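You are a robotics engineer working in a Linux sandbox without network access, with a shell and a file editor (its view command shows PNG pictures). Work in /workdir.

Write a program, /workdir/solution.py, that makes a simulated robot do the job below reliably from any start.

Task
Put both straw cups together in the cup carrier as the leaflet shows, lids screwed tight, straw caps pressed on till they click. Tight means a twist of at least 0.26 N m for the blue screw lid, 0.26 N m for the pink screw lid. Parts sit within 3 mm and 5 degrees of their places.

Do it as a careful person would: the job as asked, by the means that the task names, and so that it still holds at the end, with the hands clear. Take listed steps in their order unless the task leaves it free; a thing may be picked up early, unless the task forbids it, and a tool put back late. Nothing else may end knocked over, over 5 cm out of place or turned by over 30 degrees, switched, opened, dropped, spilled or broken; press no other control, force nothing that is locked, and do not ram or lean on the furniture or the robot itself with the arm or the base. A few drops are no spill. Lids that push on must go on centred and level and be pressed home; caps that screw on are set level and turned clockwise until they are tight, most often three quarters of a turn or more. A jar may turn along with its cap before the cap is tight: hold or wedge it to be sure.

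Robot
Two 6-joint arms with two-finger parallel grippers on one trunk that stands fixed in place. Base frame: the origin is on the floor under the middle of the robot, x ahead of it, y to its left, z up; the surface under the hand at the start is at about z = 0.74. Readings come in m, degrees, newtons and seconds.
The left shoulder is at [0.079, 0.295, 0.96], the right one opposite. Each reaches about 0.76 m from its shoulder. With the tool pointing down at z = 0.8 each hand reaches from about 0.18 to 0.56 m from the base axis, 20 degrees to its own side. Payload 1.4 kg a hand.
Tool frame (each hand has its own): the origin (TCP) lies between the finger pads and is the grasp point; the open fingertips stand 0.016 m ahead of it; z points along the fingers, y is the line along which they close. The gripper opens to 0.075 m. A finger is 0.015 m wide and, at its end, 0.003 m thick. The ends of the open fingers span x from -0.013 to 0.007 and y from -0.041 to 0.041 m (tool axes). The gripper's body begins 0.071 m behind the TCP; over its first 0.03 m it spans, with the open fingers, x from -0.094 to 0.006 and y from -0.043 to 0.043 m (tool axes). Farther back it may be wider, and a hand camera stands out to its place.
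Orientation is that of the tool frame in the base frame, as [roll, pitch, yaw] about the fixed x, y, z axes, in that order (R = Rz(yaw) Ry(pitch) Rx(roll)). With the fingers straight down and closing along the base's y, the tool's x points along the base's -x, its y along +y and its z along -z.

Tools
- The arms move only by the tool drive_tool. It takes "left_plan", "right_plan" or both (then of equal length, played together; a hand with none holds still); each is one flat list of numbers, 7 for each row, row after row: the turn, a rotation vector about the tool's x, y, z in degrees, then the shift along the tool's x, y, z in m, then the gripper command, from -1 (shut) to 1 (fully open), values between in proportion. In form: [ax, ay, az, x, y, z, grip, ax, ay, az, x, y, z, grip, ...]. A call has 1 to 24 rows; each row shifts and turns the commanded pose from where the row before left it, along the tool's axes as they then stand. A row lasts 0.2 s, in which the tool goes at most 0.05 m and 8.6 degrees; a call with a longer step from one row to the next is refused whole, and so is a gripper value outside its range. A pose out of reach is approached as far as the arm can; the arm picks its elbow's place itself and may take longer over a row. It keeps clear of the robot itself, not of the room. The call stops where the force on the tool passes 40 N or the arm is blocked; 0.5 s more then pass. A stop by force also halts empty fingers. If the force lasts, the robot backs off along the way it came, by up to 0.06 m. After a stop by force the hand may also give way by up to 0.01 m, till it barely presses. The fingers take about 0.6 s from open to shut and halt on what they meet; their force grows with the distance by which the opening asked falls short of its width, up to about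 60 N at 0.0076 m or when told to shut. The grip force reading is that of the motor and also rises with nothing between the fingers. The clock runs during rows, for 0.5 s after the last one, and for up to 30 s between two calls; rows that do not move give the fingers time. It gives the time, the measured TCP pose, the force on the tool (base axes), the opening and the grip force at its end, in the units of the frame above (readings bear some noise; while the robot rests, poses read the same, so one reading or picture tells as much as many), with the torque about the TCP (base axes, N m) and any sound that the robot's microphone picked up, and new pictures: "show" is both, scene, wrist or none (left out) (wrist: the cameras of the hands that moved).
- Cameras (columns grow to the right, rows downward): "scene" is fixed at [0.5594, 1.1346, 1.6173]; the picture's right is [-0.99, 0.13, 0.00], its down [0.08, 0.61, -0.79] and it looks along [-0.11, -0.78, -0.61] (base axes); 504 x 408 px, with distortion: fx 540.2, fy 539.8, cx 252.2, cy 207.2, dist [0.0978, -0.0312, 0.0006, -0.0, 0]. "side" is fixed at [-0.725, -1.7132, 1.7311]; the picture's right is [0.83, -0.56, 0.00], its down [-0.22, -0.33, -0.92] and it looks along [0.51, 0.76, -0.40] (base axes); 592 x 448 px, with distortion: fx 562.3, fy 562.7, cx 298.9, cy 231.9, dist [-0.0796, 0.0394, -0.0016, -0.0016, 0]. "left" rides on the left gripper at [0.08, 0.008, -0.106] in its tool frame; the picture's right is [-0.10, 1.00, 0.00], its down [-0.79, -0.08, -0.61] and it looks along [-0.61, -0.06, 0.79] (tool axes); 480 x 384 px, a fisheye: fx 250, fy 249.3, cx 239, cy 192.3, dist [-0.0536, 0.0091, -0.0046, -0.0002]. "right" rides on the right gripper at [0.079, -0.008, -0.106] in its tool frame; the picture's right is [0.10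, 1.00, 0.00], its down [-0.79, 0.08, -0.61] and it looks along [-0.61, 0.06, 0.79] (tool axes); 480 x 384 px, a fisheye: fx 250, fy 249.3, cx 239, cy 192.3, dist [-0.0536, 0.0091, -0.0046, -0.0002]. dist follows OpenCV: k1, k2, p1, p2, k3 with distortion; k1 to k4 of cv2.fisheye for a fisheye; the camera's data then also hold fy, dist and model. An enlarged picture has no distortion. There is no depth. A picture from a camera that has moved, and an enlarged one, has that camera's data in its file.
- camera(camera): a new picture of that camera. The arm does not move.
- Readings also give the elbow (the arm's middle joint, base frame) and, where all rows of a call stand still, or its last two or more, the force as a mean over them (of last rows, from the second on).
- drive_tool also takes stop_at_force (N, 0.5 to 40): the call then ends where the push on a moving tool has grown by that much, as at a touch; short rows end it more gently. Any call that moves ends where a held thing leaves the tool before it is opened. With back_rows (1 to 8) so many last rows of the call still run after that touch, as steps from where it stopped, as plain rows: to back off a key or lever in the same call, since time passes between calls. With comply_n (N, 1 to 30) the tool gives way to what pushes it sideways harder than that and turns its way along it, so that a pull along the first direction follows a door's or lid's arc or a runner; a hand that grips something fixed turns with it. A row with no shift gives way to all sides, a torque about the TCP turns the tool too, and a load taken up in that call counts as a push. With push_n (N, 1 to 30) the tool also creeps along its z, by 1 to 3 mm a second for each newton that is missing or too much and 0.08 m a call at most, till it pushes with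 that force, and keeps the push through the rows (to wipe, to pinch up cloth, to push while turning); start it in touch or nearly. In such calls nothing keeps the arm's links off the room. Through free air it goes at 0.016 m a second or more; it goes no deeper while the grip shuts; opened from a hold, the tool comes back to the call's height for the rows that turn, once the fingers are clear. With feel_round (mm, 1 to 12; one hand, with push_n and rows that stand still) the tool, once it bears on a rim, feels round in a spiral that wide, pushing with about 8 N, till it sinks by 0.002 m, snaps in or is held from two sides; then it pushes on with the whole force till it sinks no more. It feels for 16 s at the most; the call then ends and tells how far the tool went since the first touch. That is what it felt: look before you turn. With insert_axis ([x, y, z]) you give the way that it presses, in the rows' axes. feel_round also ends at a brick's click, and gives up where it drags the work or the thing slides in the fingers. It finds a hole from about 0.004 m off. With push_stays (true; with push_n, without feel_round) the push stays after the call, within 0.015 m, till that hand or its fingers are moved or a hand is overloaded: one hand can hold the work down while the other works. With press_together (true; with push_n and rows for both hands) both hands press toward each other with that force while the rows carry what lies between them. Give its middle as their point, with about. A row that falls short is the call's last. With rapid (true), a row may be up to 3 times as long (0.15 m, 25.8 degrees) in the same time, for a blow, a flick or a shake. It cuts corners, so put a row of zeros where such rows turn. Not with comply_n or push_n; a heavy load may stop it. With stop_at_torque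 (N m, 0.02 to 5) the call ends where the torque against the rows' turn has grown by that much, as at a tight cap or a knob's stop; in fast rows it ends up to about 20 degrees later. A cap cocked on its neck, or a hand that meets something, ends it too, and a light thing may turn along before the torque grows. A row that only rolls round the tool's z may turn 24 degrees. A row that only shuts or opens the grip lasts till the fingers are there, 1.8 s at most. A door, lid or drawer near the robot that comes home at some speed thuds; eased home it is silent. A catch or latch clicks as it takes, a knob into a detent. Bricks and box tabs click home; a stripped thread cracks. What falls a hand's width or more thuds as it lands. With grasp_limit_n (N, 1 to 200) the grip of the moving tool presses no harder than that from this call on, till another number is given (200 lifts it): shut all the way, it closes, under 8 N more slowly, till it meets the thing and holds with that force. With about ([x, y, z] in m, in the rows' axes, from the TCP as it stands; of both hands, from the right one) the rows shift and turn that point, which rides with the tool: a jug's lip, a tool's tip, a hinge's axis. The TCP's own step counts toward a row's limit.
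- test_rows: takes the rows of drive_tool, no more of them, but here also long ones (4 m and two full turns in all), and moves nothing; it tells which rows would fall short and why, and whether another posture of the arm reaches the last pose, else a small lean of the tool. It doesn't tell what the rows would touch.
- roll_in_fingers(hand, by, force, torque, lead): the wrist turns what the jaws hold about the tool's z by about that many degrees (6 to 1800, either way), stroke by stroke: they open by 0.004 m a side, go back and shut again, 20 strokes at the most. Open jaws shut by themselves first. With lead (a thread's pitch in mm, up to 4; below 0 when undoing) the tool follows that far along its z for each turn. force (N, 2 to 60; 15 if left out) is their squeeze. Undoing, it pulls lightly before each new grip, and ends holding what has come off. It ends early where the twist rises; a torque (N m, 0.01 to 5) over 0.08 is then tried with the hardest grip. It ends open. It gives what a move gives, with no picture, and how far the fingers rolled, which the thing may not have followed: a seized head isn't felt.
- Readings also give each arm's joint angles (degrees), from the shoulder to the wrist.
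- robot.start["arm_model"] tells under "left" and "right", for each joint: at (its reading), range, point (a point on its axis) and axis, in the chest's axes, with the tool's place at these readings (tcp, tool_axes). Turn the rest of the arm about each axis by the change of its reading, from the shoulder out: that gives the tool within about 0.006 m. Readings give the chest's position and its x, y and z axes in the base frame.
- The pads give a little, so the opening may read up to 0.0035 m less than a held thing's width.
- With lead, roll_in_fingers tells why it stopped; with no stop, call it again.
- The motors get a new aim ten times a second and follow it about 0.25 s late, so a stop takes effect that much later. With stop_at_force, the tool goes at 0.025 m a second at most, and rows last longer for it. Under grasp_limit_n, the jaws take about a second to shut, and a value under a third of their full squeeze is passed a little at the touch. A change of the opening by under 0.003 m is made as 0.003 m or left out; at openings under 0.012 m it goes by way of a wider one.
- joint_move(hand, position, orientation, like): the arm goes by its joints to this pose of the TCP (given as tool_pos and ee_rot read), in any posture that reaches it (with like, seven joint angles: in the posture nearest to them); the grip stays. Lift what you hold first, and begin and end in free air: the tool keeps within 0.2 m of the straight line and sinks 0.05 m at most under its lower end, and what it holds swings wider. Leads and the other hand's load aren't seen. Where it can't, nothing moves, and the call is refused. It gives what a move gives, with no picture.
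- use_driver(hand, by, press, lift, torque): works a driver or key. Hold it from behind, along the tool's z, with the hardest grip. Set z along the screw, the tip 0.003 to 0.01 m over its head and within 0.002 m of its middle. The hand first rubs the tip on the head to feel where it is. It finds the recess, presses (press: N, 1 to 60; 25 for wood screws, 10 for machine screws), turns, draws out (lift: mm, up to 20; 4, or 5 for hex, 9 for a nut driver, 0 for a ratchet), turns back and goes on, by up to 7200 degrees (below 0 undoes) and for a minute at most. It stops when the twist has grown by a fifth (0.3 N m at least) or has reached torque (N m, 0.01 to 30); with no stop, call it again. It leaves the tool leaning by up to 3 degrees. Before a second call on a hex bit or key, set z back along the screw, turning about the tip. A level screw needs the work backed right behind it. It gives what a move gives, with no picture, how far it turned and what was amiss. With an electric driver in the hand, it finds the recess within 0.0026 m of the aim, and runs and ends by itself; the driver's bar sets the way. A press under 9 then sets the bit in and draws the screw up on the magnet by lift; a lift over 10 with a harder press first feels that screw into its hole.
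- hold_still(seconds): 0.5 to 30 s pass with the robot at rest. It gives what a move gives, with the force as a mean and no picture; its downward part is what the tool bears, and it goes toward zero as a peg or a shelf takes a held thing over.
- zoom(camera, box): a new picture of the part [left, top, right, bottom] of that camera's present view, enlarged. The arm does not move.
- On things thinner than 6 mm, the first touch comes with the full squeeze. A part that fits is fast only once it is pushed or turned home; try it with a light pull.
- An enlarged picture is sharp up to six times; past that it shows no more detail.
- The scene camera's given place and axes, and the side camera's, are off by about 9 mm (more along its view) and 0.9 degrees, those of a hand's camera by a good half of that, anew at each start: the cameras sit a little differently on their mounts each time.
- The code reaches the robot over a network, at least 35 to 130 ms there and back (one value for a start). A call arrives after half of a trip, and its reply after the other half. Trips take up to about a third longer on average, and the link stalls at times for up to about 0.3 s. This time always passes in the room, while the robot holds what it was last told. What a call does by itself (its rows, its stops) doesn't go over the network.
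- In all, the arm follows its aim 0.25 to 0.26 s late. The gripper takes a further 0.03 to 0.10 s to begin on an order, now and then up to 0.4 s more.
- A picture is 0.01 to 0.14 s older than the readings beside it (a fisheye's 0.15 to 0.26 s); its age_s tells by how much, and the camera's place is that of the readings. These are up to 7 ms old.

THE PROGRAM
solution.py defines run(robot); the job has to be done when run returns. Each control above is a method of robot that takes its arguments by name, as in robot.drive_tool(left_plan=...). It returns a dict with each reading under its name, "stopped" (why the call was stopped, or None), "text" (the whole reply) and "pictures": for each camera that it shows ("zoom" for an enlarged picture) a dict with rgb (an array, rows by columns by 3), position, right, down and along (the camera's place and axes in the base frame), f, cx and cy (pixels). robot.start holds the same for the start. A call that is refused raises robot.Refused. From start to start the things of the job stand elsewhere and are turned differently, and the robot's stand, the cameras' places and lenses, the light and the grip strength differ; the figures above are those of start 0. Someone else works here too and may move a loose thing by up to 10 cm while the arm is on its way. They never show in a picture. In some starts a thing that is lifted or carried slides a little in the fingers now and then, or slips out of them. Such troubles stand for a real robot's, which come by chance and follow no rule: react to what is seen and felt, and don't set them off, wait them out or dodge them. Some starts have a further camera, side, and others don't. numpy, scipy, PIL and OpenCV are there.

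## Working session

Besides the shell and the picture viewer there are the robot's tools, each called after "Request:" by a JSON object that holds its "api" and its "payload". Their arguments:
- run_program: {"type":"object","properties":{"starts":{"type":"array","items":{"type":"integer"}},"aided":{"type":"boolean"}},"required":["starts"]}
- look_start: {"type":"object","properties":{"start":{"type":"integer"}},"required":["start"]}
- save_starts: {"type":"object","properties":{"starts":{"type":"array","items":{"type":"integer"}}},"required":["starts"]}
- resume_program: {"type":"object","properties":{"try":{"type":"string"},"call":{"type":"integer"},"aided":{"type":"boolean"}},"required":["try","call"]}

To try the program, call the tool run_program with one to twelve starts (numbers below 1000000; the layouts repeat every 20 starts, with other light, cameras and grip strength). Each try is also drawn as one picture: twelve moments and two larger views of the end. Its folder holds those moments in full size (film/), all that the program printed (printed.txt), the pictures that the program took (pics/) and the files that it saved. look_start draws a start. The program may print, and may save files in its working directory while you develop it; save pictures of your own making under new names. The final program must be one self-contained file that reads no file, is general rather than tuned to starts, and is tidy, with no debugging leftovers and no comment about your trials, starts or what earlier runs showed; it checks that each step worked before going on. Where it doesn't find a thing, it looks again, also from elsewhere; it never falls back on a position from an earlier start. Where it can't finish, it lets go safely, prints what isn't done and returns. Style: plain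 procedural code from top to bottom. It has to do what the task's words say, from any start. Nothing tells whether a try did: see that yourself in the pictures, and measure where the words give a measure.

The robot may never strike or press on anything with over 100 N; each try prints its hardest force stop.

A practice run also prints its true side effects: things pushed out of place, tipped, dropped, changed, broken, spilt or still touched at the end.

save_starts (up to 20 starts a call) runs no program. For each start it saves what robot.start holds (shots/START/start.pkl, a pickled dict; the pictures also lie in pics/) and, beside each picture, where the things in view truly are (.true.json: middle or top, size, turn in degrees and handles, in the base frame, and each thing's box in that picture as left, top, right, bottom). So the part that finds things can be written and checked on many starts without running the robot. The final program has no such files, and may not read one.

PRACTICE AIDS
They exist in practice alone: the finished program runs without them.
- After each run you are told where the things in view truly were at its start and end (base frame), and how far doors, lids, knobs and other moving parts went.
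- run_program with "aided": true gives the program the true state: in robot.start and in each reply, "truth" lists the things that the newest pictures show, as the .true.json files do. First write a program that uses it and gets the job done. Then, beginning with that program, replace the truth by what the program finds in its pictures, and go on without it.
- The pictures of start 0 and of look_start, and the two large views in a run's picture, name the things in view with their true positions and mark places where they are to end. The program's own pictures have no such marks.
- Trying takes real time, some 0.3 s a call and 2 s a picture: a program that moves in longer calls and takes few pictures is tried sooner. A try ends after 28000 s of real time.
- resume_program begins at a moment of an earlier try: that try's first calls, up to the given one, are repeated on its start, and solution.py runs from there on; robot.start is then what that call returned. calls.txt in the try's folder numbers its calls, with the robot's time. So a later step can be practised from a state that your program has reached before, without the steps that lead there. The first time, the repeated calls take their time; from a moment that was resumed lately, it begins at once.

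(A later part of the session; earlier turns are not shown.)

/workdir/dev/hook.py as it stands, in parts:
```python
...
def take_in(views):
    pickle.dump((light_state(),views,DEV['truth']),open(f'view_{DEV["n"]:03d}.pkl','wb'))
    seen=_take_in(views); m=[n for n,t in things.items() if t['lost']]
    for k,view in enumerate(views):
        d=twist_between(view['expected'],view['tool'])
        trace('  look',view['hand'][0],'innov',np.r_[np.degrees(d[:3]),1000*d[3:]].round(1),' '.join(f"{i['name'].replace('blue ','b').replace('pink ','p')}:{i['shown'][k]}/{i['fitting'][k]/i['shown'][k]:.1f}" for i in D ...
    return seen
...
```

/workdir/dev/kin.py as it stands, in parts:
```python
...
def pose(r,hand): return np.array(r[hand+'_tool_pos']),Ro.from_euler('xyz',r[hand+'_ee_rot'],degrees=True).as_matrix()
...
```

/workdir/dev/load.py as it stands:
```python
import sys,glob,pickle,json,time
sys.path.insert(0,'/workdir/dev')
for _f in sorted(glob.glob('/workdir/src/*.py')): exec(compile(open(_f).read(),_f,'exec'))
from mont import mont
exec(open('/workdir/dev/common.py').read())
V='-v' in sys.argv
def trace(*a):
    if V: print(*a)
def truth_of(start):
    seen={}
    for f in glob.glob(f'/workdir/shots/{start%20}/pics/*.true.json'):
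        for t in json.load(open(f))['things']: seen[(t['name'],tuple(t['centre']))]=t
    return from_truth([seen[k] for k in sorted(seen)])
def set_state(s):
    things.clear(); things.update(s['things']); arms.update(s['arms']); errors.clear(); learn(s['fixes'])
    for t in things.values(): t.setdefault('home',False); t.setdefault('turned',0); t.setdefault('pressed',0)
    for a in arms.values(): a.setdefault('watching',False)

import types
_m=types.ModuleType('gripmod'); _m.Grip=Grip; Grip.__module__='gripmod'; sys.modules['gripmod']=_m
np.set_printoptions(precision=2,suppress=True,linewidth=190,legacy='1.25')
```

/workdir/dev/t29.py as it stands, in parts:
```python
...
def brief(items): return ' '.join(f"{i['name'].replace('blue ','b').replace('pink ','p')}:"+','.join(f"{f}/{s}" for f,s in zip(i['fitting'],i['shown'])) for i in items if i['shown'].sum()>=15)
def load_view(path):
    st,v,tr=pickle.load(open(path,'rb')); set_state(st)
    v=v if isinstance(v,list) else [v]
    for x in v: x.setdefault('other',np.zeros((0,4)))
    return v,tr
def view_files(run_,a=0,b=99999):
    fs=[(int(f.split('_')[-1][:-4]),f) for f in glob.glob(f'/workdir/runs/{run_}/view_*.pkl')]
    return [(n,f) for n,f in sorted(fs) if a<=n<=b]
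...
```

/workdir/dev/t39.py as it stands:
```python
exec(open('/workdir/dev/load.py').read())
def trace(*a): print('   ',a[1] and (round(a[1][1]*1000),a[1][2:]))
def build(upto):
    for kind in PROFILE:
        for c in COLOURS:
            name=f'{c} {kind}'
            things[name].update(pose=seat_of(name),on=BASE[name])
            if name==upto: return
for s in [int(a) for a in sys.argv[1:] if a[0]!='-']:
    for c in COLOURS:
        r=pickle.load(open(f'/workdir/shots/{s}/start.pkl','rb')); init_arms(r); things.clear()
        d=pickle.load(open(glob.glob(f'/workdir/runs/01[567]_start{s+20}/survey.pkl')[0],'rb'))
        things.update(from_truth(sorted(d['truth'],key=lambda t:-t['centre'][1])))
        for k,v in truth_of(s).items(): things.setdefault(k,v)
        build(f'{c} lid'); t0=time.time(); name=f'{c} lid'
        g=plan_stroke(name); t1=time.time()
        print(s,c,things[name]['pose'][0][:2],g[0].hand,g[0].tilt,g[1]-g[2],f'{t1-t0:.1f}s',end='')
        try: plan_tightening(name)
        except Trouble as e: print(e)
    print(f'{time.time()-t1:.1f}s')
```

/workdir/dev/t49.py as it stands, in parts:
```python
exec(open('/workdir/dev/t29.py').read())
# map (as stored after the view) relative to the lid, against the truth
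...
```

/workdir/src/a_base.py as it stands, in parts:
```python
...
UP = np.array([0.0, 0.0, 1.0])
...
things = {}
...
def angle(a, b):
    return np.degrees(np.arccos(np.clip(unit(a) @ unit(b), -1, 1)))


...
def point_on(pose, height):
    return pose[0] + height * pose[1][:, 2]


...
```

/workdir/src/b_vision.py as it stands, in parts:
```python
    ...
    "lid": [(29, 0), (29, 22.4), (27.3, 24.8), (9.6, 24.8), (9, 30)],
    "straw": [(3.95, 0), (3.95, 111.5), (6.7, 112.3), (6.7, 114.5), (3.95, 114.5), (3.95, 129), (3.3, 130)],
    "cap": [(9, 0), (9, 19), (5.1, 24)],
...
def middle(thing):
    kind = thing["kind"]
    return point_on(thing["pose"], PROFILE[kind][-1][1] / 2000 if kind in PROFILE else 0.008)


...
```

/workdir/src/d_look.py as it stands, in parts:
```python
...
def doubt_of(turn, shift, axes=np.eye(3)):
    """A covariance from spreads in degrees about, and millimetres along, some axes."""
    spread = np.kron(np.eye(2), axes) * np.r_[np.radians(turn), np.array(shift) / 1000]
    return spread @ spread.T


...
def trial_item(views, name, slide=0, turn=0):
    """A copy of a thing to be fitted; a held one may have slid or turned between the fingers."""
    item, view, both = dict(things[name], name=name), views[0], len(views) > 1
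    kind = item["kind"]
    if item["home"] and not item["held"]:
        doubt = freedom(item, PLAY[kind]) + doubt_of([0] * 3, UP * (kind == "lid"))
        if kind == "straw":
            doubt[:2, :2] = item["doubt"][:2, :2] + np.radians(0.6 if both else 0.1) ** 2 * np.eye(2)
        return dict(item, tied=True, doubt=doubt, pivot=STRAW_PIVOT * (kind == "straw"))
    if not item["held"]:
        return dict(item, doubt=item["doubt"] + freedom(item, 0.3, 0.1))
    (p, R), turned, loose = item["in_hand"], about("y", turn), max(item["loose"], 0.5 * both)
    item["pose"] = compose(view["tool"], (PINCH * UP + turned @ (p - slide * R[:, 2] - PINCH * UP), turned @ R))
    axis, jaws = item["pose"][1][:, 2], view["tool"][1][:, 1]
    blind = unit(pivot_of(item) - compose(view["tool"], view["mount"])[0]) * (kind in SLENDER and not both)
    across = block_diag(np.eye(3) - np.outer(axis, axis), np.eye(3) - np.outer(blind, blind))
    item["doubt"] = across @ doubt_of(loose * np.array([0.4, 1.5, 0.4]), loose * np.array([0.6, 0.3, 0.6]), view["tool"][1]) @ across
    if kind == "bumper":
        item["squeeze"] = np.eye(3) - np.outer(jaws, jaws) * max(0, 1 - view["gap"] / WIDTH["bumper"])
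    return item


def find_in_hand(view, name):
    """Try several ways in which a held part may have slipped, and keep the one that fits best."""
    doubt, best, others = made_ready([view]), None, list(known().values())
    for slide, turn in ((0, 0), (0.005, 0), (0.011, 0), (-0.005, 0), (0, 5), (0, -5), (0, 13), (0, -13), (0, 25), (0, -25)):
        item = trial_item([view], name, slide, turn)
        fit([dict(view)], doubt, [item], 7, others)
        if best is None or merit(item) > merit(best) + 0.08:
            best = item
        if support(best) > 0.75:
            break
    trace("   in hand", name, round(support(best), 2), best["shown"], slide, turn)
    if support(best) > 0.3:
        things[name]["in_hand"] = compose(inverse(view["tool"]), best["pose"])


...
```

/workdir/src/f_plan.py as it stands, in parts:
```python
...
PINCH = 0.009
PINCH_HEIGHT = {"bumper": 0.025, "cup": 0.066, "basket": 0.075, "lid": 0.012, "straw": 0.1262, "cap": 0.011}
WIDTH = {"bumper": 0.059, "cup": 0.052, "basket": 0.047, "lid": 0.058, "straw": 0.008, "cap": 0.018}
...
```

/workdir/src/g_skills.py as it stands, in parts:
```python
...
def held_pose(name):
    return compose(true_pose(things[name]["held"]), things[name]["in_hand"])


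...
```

View /workdir/v/s.jpg

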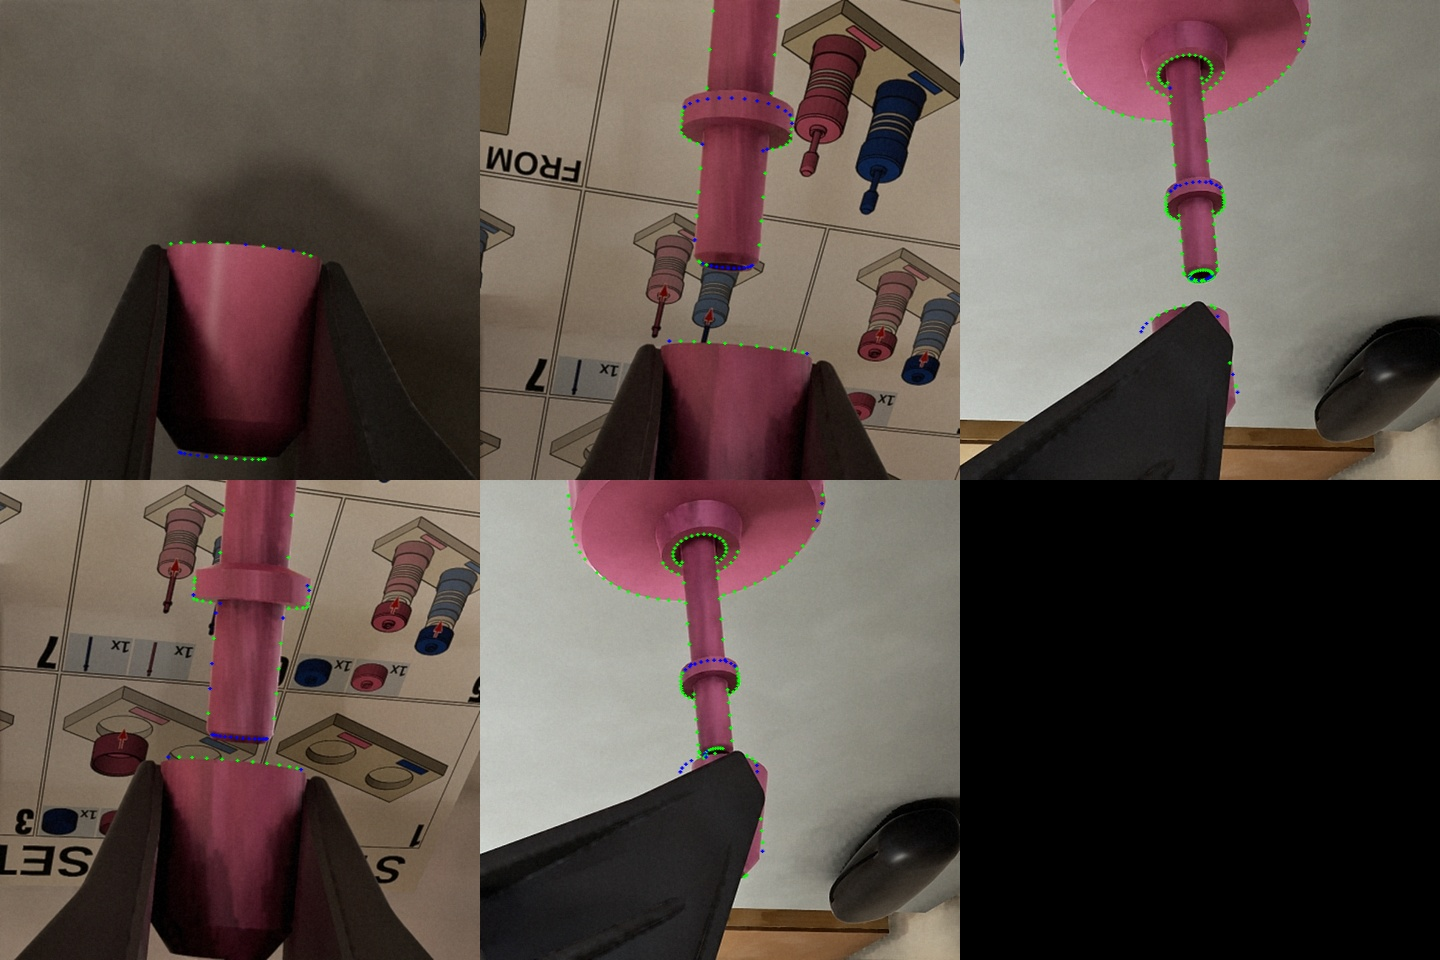

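```bash
cd /workdir; python3 - <<'E'
def sub(path, old, new):
    s=open(path).read(); assert old in s,(path,old); open(path,'w').write(s.replace(old,new))
sub('src/b_vision.py','(3.95, 111.5), (6.7, 112.3), (6.7, 114.5)','(3.95, 111.5), (6.75, 111.5), (6.75, 114.5)')
sub('src/f_plan.py','"cap": 0.011}','"cap": 0.015}')
sub('src/d_look.py','''    item["doubt"] = across @ doubt_of(loose * np.array([0.4, 1.5, 0.4]), loose * np.array([0.6, 0.3, 0.6]), view["tool"][1]) @ across
''','''    turns, shifts = ([0.15, 0.5 * both, 0.15], [0.6, 0.08, 0.6]) if kind == "cap" else ([0.4, 1.5, 0.4], [0.6, 0.3, 0.6])
    item["doubt"] = loose ** 2 * across @ doubt_of(turns, shifts, view["tool"][1]) @ across
''')
sub('src/d_look.py','''    for slide, turn in ((0, 0), (0.005, 0), (0.011, 0), (-0.005, 0), (0, 5), (0, -5), (0, 13), (0, -13), (0, 25), (0, -25)):
        item = trial_item([view], name, slide, turn)
''','''    slips = [(slide, 0) for slide in (0, 0.005, 0.011, -0.005)]
    slips += [(0, turn) for turn in (5, -5, 13, -13, 25, -25) if things[name]["kind"] != "cap"]
    for slide, turn in slips:
        item = trial_item([view], name, slide, turn)
''')
E
cat dev/t47.py; export OMP_NUM_THREADS=1 OPENBLAS_NUM_THREADS=1; python3 dev/t39.py 3; python3 - <<'E'
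import json,glob
f=sorted(glob.glob('/workdir/shots/3/pics/*scene*.true.json'))[0]
for t in json.load(open(f))['things']: print(t['name'],t['centre'],t['yaw'])
E
```

```text
exec(open('/workdir/dev/load.py').read())
def build(upto):
    for kind in PROFILE:
        for c in COLOURS:
            name=f'{c} {kind}'
            things[name].update(pose=seat_of(name),on=BASE[name])
            if name==upto: return
s,c=int(sys.argv[1][:-1]),dict(b='blue',p='pink')[sys.argv[1][-1]]
r=pickle.load(open(f'/workdir/shots/{s}/start.pkl','rb')); init_arms(r); things.clear()
d=pickle.load(open(glob.glob(f'/workdir/runs/01[567]_start{s+20}/survey.pkl')[0],'rb'))
things.update(from_truth(sorted(d['truth'],key=lambda t:-t['centre'][1])))
for k,v in truth_of(s).items(): things.setdefault(k,v)
name=f'{c} lid'; build(name); W={h:obstacles(h) for h in HANDS}; touching=[f"{c} {k}" for k in("bumper","cup","basket","lid")]
def ev(holder,x,full=False):
    h,t,sp,h2,t2,sp2=x; o=other_hand(holder); pose=things[name]['pose']
    tool=grasp_pose(pose,Grip(holder,h/1000,t),sp); qs=[joints_for(holder,shifted(tool,l*UP)) for l in(0,.03,.07)]
    a=min(clearance(holder,q,.068,W[holder],touching) for q in qs); own=np.vstack(arm_spheres(holder,qs[0],.052)); jr=min(map(joint_room,qs))
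    q2=[joints_for(o,shifted(grasp_pose(pose,Grip(o,h2/1000,t2),sp2-b),l*UP)) for b,l in((0,0),(20,0),(0,.035))]
    b=min(clearance(o,q,.072,W[o],touching) for q in q2); g=min(spacing(np.vstack(arm_spheres(o,q,.072)),own).min() for q in q2); jr2=min(map(joint_room,q2))
    if full: return np.round(1000*np.array([a,b,g]),1),round(jr),round(jr2),qs[0].round(),q2[0].round()
    return min(a,b,g,(min(jr,jr2)-4)*.004)
def who(hand,tool,gap):
    q=joints_for(hand,tool); b,f=arm_spheres(hand,q,gap); w=W[hand]; out=[]
    for lab,S in(('body',b),('fing',f)):
        for s in S:
            d=distances(s[None],w)
            if lab=='fing': d=np.where(np.isin(w['names'],touching),1,d)
            out.append((round(1000*d.min(),1),lab,w['names'][d.argmin()],tuple((1000*(s[:3]-tool[0])@tool[1]).round()),s[3]))
    for o in sorted(out)[:3]: print('    ',hand,o)
for holder,x in [('left',(-17,-75,220,12,35,80)),('right',(-39,67,80,12,35,280)),('right',(-39,60,80,12,45,280)),('right',(-31,67,80,12,45,280)),('right',(-31,-60,270,12,45,290)),('right',(-31,-52,280,12,45,310)),('left',(-31,-60,70,12,45,80))]:
    print(holder,x,*ev(holder,x,True)); pose=things[name]['pose']
    who(holder,grasp_pose(pose,Grip(holder,x[0]/1000,x[1]),x[2]),.068); o=other_hand(holder)
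    who(o,grasp_pose(pose,Grip(o,x[3]/1000,x[4]),x[5]),.072)
    t1=grasp_pose(pose,Grip(holder,x[0]/1000,x[1]),x[2]); t2=grasp_pose(pose,Grip(o,x[3]/1000,x[4]),x[5])
    A=np.vstack(arm_spheres(holder,joints_for(holder,t1),.052)); B=np.vstack(arm_spheres(o,joints_for(o,t2),.072))
    D=cdist(A[:,:3],B[:,:3])-A[:,3:]-B[:,3]; i,j=np.unravel_index(D.argmin(),D.shape)
    print('    pair',round(1000*D.min(),1),(1000*(A[i,:3]-t1[0])@t1[1]).round(),A[i,3],(1000*(B[j,:3]-t2[0])@t2[1]).round(),B[j,3])
3 blue [0.53 0.06] left 40 140 0.1s    None
there is no room for both hands
3 pink [0.54 0.16] left 20 150 0.1s    (14, (Grip(hand='left', height=-0.031, tilt=-60, skew=0), 90, Grip(hand='right', height=0.012, tilt=55, skew=0), 60))
0.6s
cup carrier [0.537, 0.113, 0.748] 81.0
blue bumper [0.281, -0.122, 0.756] 36.0
blue cup [0.7, 0.179, 0.787] -87.0
fruit basket [0.423, 0.032, 0.779] 52.0
blue straw [0.56, -0.051, 0.81] 3.0
pink bumper [0.422, -0.105, 0.756] -164.0
pink cup [0.374, -0.506, 0.787] 40.0
fruit basket [0.587, -0.459, 0.779] 176.0
pink straw [0.562, -0.111, 0.81] 3.0
blue screw lid [0.323, -0.001, 0.755] -92.0
blue straw cap [0.574, 0.355, 0.749] -110.0
pink screw lid [0.359, -0.232, 0.755] 168.0
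pink straw cap [0.547, -0.28, 0.749] 133.0
straw stand [0.561, -0.081, 0.76] -87.0
```

```bash
cd /workdir; export OMP_NUM_THREADS=1 OPENBLAS_NUM_THREADS=1; cat > dev/t52.py <<'E'
exec(open('/workdir/dev/t29.py').read())
# replay with the in-hand pose carried forward by the present code
run_=sys.argv[1]; a=int(sys.argv[2]); b=int(sys.argv[3]); name=sys.argv[4].replace('_',' '); c=name.split()[0]; carry=None
tn={'cap':' straw cap','straw':' straw','lid':' screw lid'}[name.split()[1]]
for n,f in view_files(run_,a,b):
    vs,tr=load_view(f); T={t['name']:t for t in tr}; t=things[name]
    if not t['held']: carry=None; continue
    if carry is not None: t['in_hand']=carry
    take_in(vs); carry=t['in_hand']; pose=held_pose(name); l=T.get(c+' screw lid'); r=T.get(c+tn)
    e=1000*(middle(dict(t,pose=pose))-middle(things[c+' lid'])-(np.array(r['centre'])-l['centre'])) if l and r else 0*UP
    print(n,len(vs),'err',e.round(1),'lean',round(angle(pose[1][:,2],UP),1),'t',r and r['tilt'],(1000*point_on(carry,t['pivot'])).round(1),brief([i for i in LAST['items'] if i['name'] in(name,c+' straw')]))
E
python3 dev/t52.py 022_start53 582 680 blue_cap; python3 dev/t52.py 022_start53 690 830 pink_cap
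```

```text
593 1 err [ 0.   2.4 -0.2] lean 89.9 t 89 [ 0.4 -0.  10. ] bcap:27/29
595 1 err [-1.6  0.1  0.5] lean 89.3 t 88 [ 0.4 -0.  10. ] 
616 1 err [-3.1 -0.4 -1.2] lean 89.2 t 87 [-1.3 -0.1 11.8] bcap:36/40
622 2 err [ 0.7 -1.   0.7] lean 1.3 t 2 [-0.6 -0.2 10.1] bcap:26/37,37/42 bstraw:84/118,128/140
629 2 err [ 0.4 -0.3  0.9] lean 0.6 t 0 [-0.5 -0.2 10. ] bcap:25/37,38/40 bstraw:82/115,82/84
636 2 err [0.1 0.2 0.5] lean 0.8 t 1 [-0.6 -0.3 10.1] bcap:25/37,39/42 bstraw:70/116,79/79
641 2 err [0.2 0.4 0.3] lean 1.5 t 1 [-0.9 -0.3 10.4] bcap:21/41,35/41 bstraw:60/80,64/64
663 2 err [ 0.5  0.4 -0.5] lean 1.2 t 1 [-0.6  0.5  8.6] bstraw:18/21,50/54 bcap:18/21,22/23
669 2 err [0.5 0.4 0.4] lean 1.9 t 2 [-0.6  0.5  8.5] bstraw:35/39,68/75 bcap:14/18,29/31
697 1 err [4.4 1.  1.2] lean 87.6 t 87 [-3.5  0.  11. ] pcap:25/47
704 2 err [ 0.6 -0.5  0.4] lean 0.4 t 0 [-2.3  0.2  8.8] pcap:18/32,25/34 pstraw:79/116,131/149
713 2 err [ 0.1 -0.7  0.3] lean 11.5 t 12 [-2.5  0.2  8.9] pcap:14/32,25/35 pstraw:61/116,117/135
720 2 err [ 0.4 -0.5  0.9] lean 11.2 t 11 [-2.4  0.2  9. ] pcap:13/32,22/34 pstraw:66/116,98/109
726 2 err [ 0.8 -0.5  0.9] lean 11.2 t 11 [-2.5  0.2  9. ] pcap:13/32,22/33 pstraw:69/116,89/105
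732 2 err [-0.4 -0.8  0.2] lean 11.7 t 12 [-2.5  0.2  9.1] pcap:11/45,23/36 pstraw:78/116,79/87
737 2 err [ 0.4 -0.9 -0.1] lean 11.6 t 12 [-2.5  0.1  9.4] pcap:17/32,26/40 pstraw:89/118,126/149
745 2 err [-0.  -0.2  0.7] lean 8.2 t 8 [-2.5  0.   9.3] pcap:13/46,12/25 pstraw:53/116,84/91
752 2 err [ 0.4 -0.6  0.8] lean 8.3 t 8 [-2.5  0.   9.3] pcap:13/32,20/31 pstraw:55/116,87/93
758 2 err [ 0.2 -0.4  0.2] lean 8.6 t 9 [-2.5  0.   9.1] pcap:10/43,21/33 pstraw:73/106,79/81
763 2 err [-0.5 -1.1  0.3] lean 9.4 t 9 [-2.5  0.1  9.2] pcap:18/33,20/38 pstraw:87/117,134/149
771 2 err [ 0.3 -0.9  0.5] lean 6.8 t 7 [-2.5  0.1  9.2] pcap:9/46,23/39 pstraw:57/116,83/87
777 2 err [-0.1 -0.3  0.6] lean 7.1 t 7 [-2.5  0.1  9. ] pcap:18/32,26/36 pstraw:71/116,107/130
784 2 err [-0.6 -1.2  0.8] lean 7.4 t 7 [-2.4  0.1  9. ] pcap:17/32,23/38 pstraw:78/116,127/149
790 2 err [-0.2 -0.4  0.4] lean 5.3 t 5 [-2.4  0.1  9. ] pcap:11/43,20/33 pstraw:54/80,72/74
811 2 err [ 0.7  0.  -0.6] lean 8.4 t 8 [-0.5  0.6  9.8] pstraw:8/8,31/40 pcap:18/20,23/30
819 2 err [-0.5 -0.8 -0. ] lean 1.6 t 1 [-0.5  0.6  9.7] pstraw:11/22,40/66 pcap:18/21,29/39
826 2 err [ 0.2 -0.6 -1.5] lean 1.4 t 1 [-0.6  0.6  9.9] pstraw:10/22,40/59 pcap:19/20,22/36
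```

```bash
cd /workdir; export OMP_NUM_THREADS=1 OPENBLAS_NUM_THREADS=1; python3 dev/t47.py 3b; cat dev/t46.py | tail -22; python3 dev/t39.py $(seq 0 19) | grep -v "^[0-9.]*s$" | sed 's/Grip(hand=//g; s/height=//g; s/, skew=0//g; s/tilt=//g'
```

```text
left (-17, -75, 220, 12, 35, 80) [ 6.2 41.8 -1.8] 13 -5 [ -47.   71.   70.   28.   75. -101.] [33. 65. 37. 52. 25. 41.]
     left (11.7, 'fing', 'stand', (-40.0, 45.0, -38.0), 0.011)
     left (13.9, 'fing', 'stand', (-51.0, 48.0, -54.0), 0.014)
     left (15.4, 'fing', 'stand', (-36.0, 48.0, -54.0), 0.014)
     right (41.8, 'body', 'blue straw', (87.0, 0.0, -116.0), 0.023)
     right (53.6, 'body', 'blue straw', (45.0, 0.0, -114.0), 0.012)
     right (55.8, 'body', 'blue lid', (-11.0, -12.0, -86.0), 0.018)
    pair -0.6 [  87.    0. -116.] 0.023 [-11.  36. -86.] 0.018
right (-39, 67, 80, 12, 35, 280) [-2.2 22.8 -4.5] 28 8 [ 27.  56.  88. -18.  48.  28.] [-21.  48.  69.  44. -29. -54.]
     right (6.2, 'body', 'blue straw', (-11.0, -36.0, -86.0), 0.018)
     right (8.1, 'body', 'stand', (87.0, -0.0, -116.0), 0.023)
     right (16.0, 'body', 'blue straw', (-44.0, -36.0, -86.0), 0.018)
     left (31.0, 'body', 'pink basket', (87.0, 0.0, -116.0), 0.023)
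     left (50.0, 'fing', 'pink basket', (-4.0, 47.0, -38.0), 0.011)
     left (51.4, 'fing', 'pink basket', (-7.0, 50.0, -54.0), 0.014)
    pair -4.5 [-33.  33. -26.] 0.0075 [ -1. -37.  14.] 0.0015
right (-39, 60, 80, 12, 45, 280) [ 8.7  5.5 -8.8] 25 11 [28. 56. 82. -4. 43. 33.] [-18.  44.  79.  32. -39. -53.]
     right (8.7, 'body', 'stand', (87.0, -0.0, -116.0), 0.023)
     right (9.7, 'body', 'blue straw', (-11.0, -36.0, -86.0), 0.018)
     right (21.8, 'body', 'blue lid', (-44.0, -12.0, -86.0), 0.018)
     left (19.0, 'body', 'pink basket', (87.0, 0.0, -116.0), 0.023)
     left (36.5, 'body', 'pink basket', (45.0, 0.0, -114.0), 0.012)
     left (40.8, 'fing', 'pink basket', (-7.0, 50.0, -54.0), 0.014)
    pair -8.8 [-40.  37. -38.] 0.011 [-10. -38.   7.] 0.002
right (-31, 67, 80, 12, 45, 280) [ 5.4  5.5 -7.3] 28 11 [ 27.  55.  88. -17.  48.  28.] [-18.  44.  79.  32. -39. -53.]
     right (5.4, 'body', 'blue straw', (-11.0, -36.0, -86.0), 0.018)
     right (8.1, 'body', 'stand', (87.0, -0.0, -116.0), 0.023)
     right (17.4, 'body', 'blue straw', (-44.0, -36.0, -86.0), 0.018)
     left (19.0, 'body', 'pink basket', (87.0, 0.0, -116.0), 0.023)
     left (36.5, 'body', 'pink basket', (45.0, 0.0, -114.0), 0.012)
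     left (40.8, 'fing', 'pink basket', (-7.0, 50.0, -54.0), 0.014)
    pair -7.3 [-33.  33. -26.] 0.0075 [ -4. -37.  14.] 0.0015
right (-31, -60, 270, 12, 45, 290) [-24.3   8.7  16.9] -11 19 [  22.   67.   75.    6.   53. -129.] [-19.  40.  88.  20. -33. -41.]
     right (-24.3, 'body', 'pink straw', (-13.0, 39.0, -166.0), 0.036)
     right (-17.2, 'body', 'stand', (-77.0, 12.0, -86.0), 0.018)
     right (-17.2, 'body', 'stand', (-77.0, 36.0, -86.0), 0.018)
     left (33.8, 'body', 'pink basket', (87.0, 0.0, -116.0), 0.023)
     left (34.7, 'fing', 'pink basket', (-4.0, 47.0, -38.0), 0.011)
     left (34.8, 'fing', 'pink basket', (-7.0, 50.0, -54.0), 0.014)
    pair 16.9 [  3. -30. -16.] 0.0045 [  5. -37.  14.] 0.0015
right (-31, -52, 280, 12, 45, 310) [-27.2  26.    8.3] 7 29 [  22.   75.   47.   43.   50. -109.] [-22.  35.  98.   5. -19. -20.]
     right (-27.2, 'body', 'pink straw', (-44.0, 0.0, -166.0), 0.036)
     right (-21.1, 'body', 'blue straw', (-44.0, 0.0, -115.0), 0.033)
     right (-16.6, 'body', 'blue straw', (-77.0, 12.0, -86.0), 0.018)
     left (26.0, 'fing', 'pink basket', (-4.0, 47.0, -38.0), 0.011)
     left (28.7, 'fing', 'pink basket', (-1.0, 44.0, -26.0), 0.0075)
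     left (29.5, 'fing', 'pink basket', (-7.0, 50.0, -54.0), 0.014)
    pair 8.3 [ -0. -33. -26.] 0.0075 [  5. -37.  14.] 0.0015
left (-31, -60, 70, 12, 45, 80) [-33.   38.3  19.8] -11 12 [ -8.  94.  14.  92. -58.  67.] [31. 55. 60. 31. 32. 39.]
     left (-33.0, 'body', 'pink cup', (-40.0, 20.0, -112.0), 0.033)
     left (-18.0, 'body', 'pink basket', (-73.0, 8.0, -83.0), 0.018)
     left (-18.0, 'body', 'pink basket', (-40.0, 8.0, -83.0), 0.018)
     right (38.3, 'body', 'pink straw', (87.0, -0.0, -116.0), 0.023)
     right (44.2, 'body', 'blue straw', (45.0, -0.0, -114.0), 0.012)
     right (44.6, 'body', 'blue straw', (-11.0, -36.0, -86.0), 0.018)
    pair 25.2 [ 7. 50. -5.] 0.0035 [ 5. 37. 14.] 0.0015
            if name==upto: return
s,c=int(sys.argv[1][:-1]),dict(b='blue',p='pink')[sys.argv[1][-1]]
r=pickle.load(open(f'/workdir/shots/{s}/start.pkl','rb')); init_arms(r); things.clear()
d=pickle.load(open(glob.glob(f'/workdir/runs/01[567]_start{s+20}/survey.pkl')[0],'rb'))
things.update(from_truth(sorted(d['truth'],key=lambda t:-t['centre'][1])))
for k,v in truth_of(s).items(): things.setdefault(k,v)
name=f'{c} lid'; build(name); W={h:obstacles(h) for h in HANDS}; touching=[f"{c} {k}" for k in("bumper","cup","basket","lid")]
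def ev(holder,x,full=False):
    h,t,sp,h2,t2,sp2=x; o=other_hand(holder); pose=things[name]['pose']
    tool=grasp_pose(pose,Grip(holder,h/1000,t),sp); qs=[joints_for(holder,shifted(tool,l*UP)) for l in(0,.03,.07)]
    a=min(clearance(holder,q,.068,W[holder],touching) for q in qs); own=np.vstack(arm_spheres(holder,qs[0],.052)); jr=min(map(joint_room,qs))
    q2=[joints_for(o,shifted(grasp_pose(pose,Grip(o,h2/1000,t2),sp2-b),l*UP)) for b,l in((0,0),(20,0),(0,.035))]
    b=min(clearance(o,q,.072,W[o],touching) for q in q2); g=min(spacing(np.vstack(arm_spheres(o,q,.072)),own).min() for q in q2); jr2=min(map(joint_room,q2))
    if full: return np.round(1000*np.array([a,b,g]),1),round(jr),round(jr2),qs[0].round(),q2[0].round()
    return min(a,b,g,(min(jr,jr2)-4)*.004)
rng=np.random.default_rng(0); lo=np.array([-43,-88,-999,10,-60,-999]); hi=np.array([-14,88,999,17,75,999])
for holder,x in [('left',(-16,-75,220,12,35,20)),('left',(-16,-75,220,12,35,80)),('left',(-24,55,280,12,65,90)),('right',(-40,65,80,12,35,280)),('right',(-40,65,60,12,55,280)),('right',(-31,-60,270,12,35,290)),('left',(-31,-60,60,12,45,70))]:
    x=np.array(x,float); v=ev(holder,x)
    for i in range(700):
        y=np.clip(x+rng.normal(size=6)*[3,5,8,2,5,8]*(rng.random(6)<.6)*rng.choice([.3,1,2]),lo,hi); w=ev(holder,y)
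        if w>v: x,v=y,w
    print(holder,x.round(),round(1000*v,1),*ev(holder,x,True))
0 blue [ 0.43 -0.1 ] right 10 220 0.2s    (20, ('right', -0.031, -60), 290, 'left', 0.012, 35), 300))
0 pink [ 0.33 -0.08] right 10 220 0.3s    (20, ('right', -0.031, -60), 270, 'left', 0.012, 35), 280))
1 blue [0.36 0.06] right 10 220 0.3s    (20, ('left', -0.031, -60), 70, 'right', 0.012, 35), 80))
1 pink [0.46 0.03] left 10 210 0.2s    (20, ('right', -0.031, -60), 290, 'left', 0.012, 35), 300))
2 blue [ 0.37 -0.11] right 10 220 0.2s    (20, ('right', -0.031, -60), 280, 'left', 0.012, 35), 290))
2 pink [ 0.48 -0.11] right 10 220 0.2s    (20, ('right', -0.039, -45), 270, 'left', 0.012, 55), 280))
3 blue [0.53 0.06] left 40 140 0.1s    None
there is no room for both hands
3 pink [0.54 0.16] left 20 150 0.1s    (14, ('left', -0.031, -60), 90, 'right', 0.012, 55), 60))
4 blue [ 0.3  -0.06] right 10 220 0.3s    (20, ('left', -0.039, -52), 60, 'right', 0.012, 45), 80))
4 pink [ 0.33 -0.16] right 10 220 0.2s    (20, ('right', -0.031, -60), 260, 'left', 0.012, 35), 270))
5 blue [ 0.46 -0.09] right 10 220 0.2s    (20, ('left', -0.031, -60), 70, 'right', 0.012, 35), 80))
5 pink [ 0.46 -0.19] right 10 220 0.2s    (16, ('right', -0.023, -67), 260, 'left', 0.012, 45), 320))
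6 blue [ 0.35 -0.1 ] right 10 220 0.3s    (20, ('left', -0.031, -60), 50, 'right', 0.012, 35), 60))
6 pink [ 0.3  -0.19] right 10 230 0.2s    (20, ('right', -0.031, -60), 290, 'left', 0.012, 35), 300))
7 blue [ 0.37 -0.01] right 10 220 0.3s    (20, ('left', -0.031, -60), 60, 'right', 0.012, 35), 70))
7 pink [ 0.37 -0.11] right 10 220 0.2s    (20, ('right', -0.031, -60), 290, 'left', 0.012, 35), 300))
8 blue [ 0.3  -0.01] right 10 220 0.3s    (20, ('right', -0.039, -45), 290, 'left', 0.012, 55), 300))
8 pink [0.4  0.01] right 10 220 0.3s    (20, ('right', -0.031, -60), 300, 'left', 0.012, 35), 310))
9 blue [ 0.35 -0.12] right 10 220 0.2s    (20, ('right', -0.031, -60), 300, 'left', 0.012, 35), 310))
9 pink [ 0.45 -0.07] right 10 220 0.2s    (20, ('right', -0.031, -60), 290, 'left', 0.012, 35), 300))
10 blue [0.46 0.16] left 10 220 0.2s    (18, ('left', -0.031, -60), 80, 'right', 0.012, 45), 60))
10 pink [0.45 0.06] left 10 220 0.2s    (16, ('right', -0.039, -52), 280, 'left', 0.012, 45), 310))
11 blue [0.4  0.01] right 10 220 0.3s    (20, ('left', -0.031, -60), 80, 'right', 0.012, 35), 90))
11 pink [0.51 0.  ] right 30 110 0.1s    (20, ('right', -0.031, -60), 280, 'left', 0.012, 35), 290))
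12 blue [ 0.34 -0.11] right 10 220 0.2s    (19, ('left', -0.039, -45), 60, 'right', 0.012, 55), 70))
12 pink [ 0.35 -0.21] right 10 220 0.2s    (20, ('right', -0.039, -52), 300, 'left', 0.012, 45), 320))
13 blue [ 0.41 -0.06] right 10 220 0.2s    (20, ('left', -0.039, -52), 60, 'right', 0.012, 45), 60))
13 pink [ 0.49 -0.13] right 10 220 0.2s    (13, ('right', -0.031, -52), 280, 'left', 0.012, 45), 300))
14 blue [ 0.45 -0.06] right 10 220 0.2s    (20, ('left', -0.031, -60), 70, 'right', 0.012, 35), 80))
14 pink [ 0.46 -0.16] right 10 220 0.2s    (19, ('right', -0.031, -60), 280, 'left', 0.012, 45), 320))
15 blue [0.42 0.07] left 10 220 0.2s    (12, ('right', -0.031, -45), 290, 'left', 0.012, 55), 340))
15 pink [0.37 0.16] left 10 220 0.2s    (20, ('left', -0.031, -60), 70, 'right', 0.012, 35), 80))
16 blue [0.46 0.01] left 10 190 0.2s    (20, ('left', -0.031, -60), 70, 'right', 0.012, 35), 80))
16 pink [ 0.46 -0.09] right 10 220 0.2s    (15, ('right', -0.031, -52), 280, 'left', 0.012, 45), 310))
17 blue [0.35 0.01] right 10 220 0.3s    (20, ('left', -0.039, -52), 50, 'right', 0.012, 45), 50))
17 pink [ 0.43 -0.05] right 10 220 0.2s    (20, ('left', -0.039, -52), 60, 'right', 0.012, 45), 60))
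18 blue [0.45 0.04] left 10 220 0.2s    (20, ('left', -0.031, -60), 70, 'right', 0.012, 35), 80))
18 pink [ 0.45 -0.06] right 10 220 0.2s    (18, ('right', -0.031, -60), 280, 'left', 0.012, 35), 300))
19 blue [0.46 0.01] left 10 190 0.2s    (20, ('left', -0.031, -60), 70, 'right', 0.012, 35), 80))
19 pink [ 0.46 -0.09] right 10 220 0.2s    (15, ('right', -0.031, -52), 280, 'left', 0.012, 45), 310))
```

```bash
cd /workdir; ls; wc -l src/*.py; cat dev/hook.py; cat dev/mk.sh dev/final.sh
```

```text
__pycache__
all.txt
dev
pics
runs
shots
solution.py
src
src_v1
src_v2
src_v3
start0
v
   223 src/a_base.py
   436 src/b_vision.py
   298 src/c_motion.py
   221 src/d_look.py
   266 src/e_find.py
   221 src/f_plan.py
   424 src/g_skills.py
    95 src/h_job.py
  2184 total


import pickle,time,re,os
np.set_printoptions(precision=2,suppress=True,linewidth=170,legacy='1.25')
DEV=dict(n=0,t=0,log=[],truth=[],t0=time.time(),limit=1100,troubles=0,most=4)
import sys,types
_m=types.ModuleType('gripmod'); _m.Grip=Grip; Grip.__module__='gripmod'; sys.modules['gripmod']=_m
def light_state():
    return dict(things=things,arms=arms,fixes=errors.get('fixes'),heard=heard,n=DEV['n'])
def trace(*a):
    print(f"[{DEV['n']} {DEV['t']:.0f}s]",*a)
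    if a[0]=='STATE':
        pickle.dump(light_state(),open(f'state_{DEV["n"]}.pkl','wb'))
        if a[1] in BASE: truth(a[1])
    if a[0] in('align','entering','stroke'): truth(*(stack_under(BASE[a[1]])[:2][::-1]+[a[1]] if a[1] in BASE else [f'{c} {k}' for c in COLOURS for k in('lid','cup')]))
def load_state(path):
    s=pickle.load(open(path,'rb')); things.update(s['things']); arms.update(s['arms']); heard[:]=s['heard']; DEV['n']=s['n']
    errors.clear(); learn(s['fixes'])
    for t in things.values(): t.setdefault('turned',0); t.setdefault('home',False); t.setdefault('pressed',0)
    for a in arms.values(): a.setdefault('watching',False)
def truth(*names):
    names=['basket' if 'basket' in n else n.replace(' lid',' screw lid').replace(' cap',' straw cap') for n in names]
    out=[f"{t['name']} {t['centre'][:2]} z{t['foot_top_z'][0]} yaw {t['yaw']:.0f} t{t['tilt']}" for n in names for t in DEV['truth'] if t['name'].endswith(n)]
    if out: print('        truth',' | '.join(out))
class Spy:
    def __init__(s,robot): s.r=robot; s.start=robot.start; s.Refused=robot.Refused
    def __getattr__(s,name):
        def call(**kw):
            if DEV['t']>DEV['limit'] or DEV['troubles']>DEV['most']: raise RuntimeError('dev limit')
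            r=getattr(s.r,name)(**kw); DEV['n']+=1; DEV['t']=r.get('time_s',DEV['t'])
            if r.get('truth') and name=='camera': DEV['truth']=r['truth']
            extra=[l for l in r['text'].split('\n') if not re.match(r'(time_s|left|right|chest|[\d.]+ times)',l) and l.strip()]
            if extra and name not in('camera','zoom'): trace('   TEXT',' | '.join(extra)[:300])
            DEV['log'].append((DEV['n'],name,{k:v for k,v in r.items() if k not in('pictures','truth','text')},{h:arms[h]['aim'].copy() for h in arms}))
            return r
        return call
_take_in,_fit=take_in,fit
def fit(views,doubt,items,*a):
    DEV['items']=items; return _fit(views,doubt,items,*a)
def take_in(views):
    pickle.dump((light_state(),views,DEV['truth']),open(f'view_{DEV["n"]:03d}.pkl','wb'))
    seen=_take_in(views); m=[n for n,t in things.items() if t['lost']]
    for k,view in enumerate(views):
        d=twist_between(view['expected'],view['tool'])
        trace('  look',view['hand'][0],'innov',np.r_[np.degrees(d[:3]),1000*d[3:]].round(1),' '.join(f"{i['name'].replace('blue ','b').replace('pink ','p')}:{i['shown'][k]}/{i['fitting'][k]/i['shown'][k]:.1f}" for i in DEV['items'] if len(i['shown'])>k and i['shown'][k]>=10),'LOST %s'%m if m else '')
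    return seen
def guarded(f):
    def run(robot):
        robot=Spy(robot)
        try: f(robot)
        finally:
            pickle.dump(DEV['log'],open('log.pkl','wb')); trace('real',round(time.time()-DEV['t0']))
    return run
def go_on(robot,path,first):
    load_state(path); names=[f'{c} {k}' for k in PROFILE for c in COLOURS]
    for name in names[names.index(first[0]):names.index(first[-1])+1]:
        if 'bumper' in name or things[BASE[name]].get('home'): assemble(robot,name)
_recover=recover
def recover(robot,name):
    DEV['troubles']+=1; return _recover(robot,name)
def resumed(robot,paths,first):
    pic=list(robot.start['pictures'].values())[-1]
    def far(path):
        s=pickle.load(open(path,'rb'))
        return min(np.linalg.norm(compose(tool_at(h,s['arms'][h]['q']),nominal_mount(h))[0]-pic['position']) for h in HANDS)
    path=min(paths,key=far); print('from',path,round(far(path),4)); go_on(robot,path,first)
#!/bin/bash
# dev build: mk.sh [experiment]
cd /workdir; cat src/*.py dev/hook.py $1 > solution.py; echo "run = guarded(run)" >> solution.py; python3 -m py_compile solution.py
#!/bin/bash
cd /workdir; python3 - <<'P'
import glob,re
s=''.join(open(f).read() for f in sorted(glob.glob('src/*.py')))
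s=re.sub(r'\n *if [^\n]*:\n *trace\([^\n]*(?=\n {4}\S)','',s) if False else s
s=''.join(l for l in s.splitlines(True) if not l.lstrip().startswith('trace(') and not l.rstrip().endswith('# dev'))
open('solution.py','w').write(s.rstrip('\n')+'\n')
P
python3 -m py_compile solution.py; python3 -m pyflakes solution.py 2>/dev/null; wc solution.py
```

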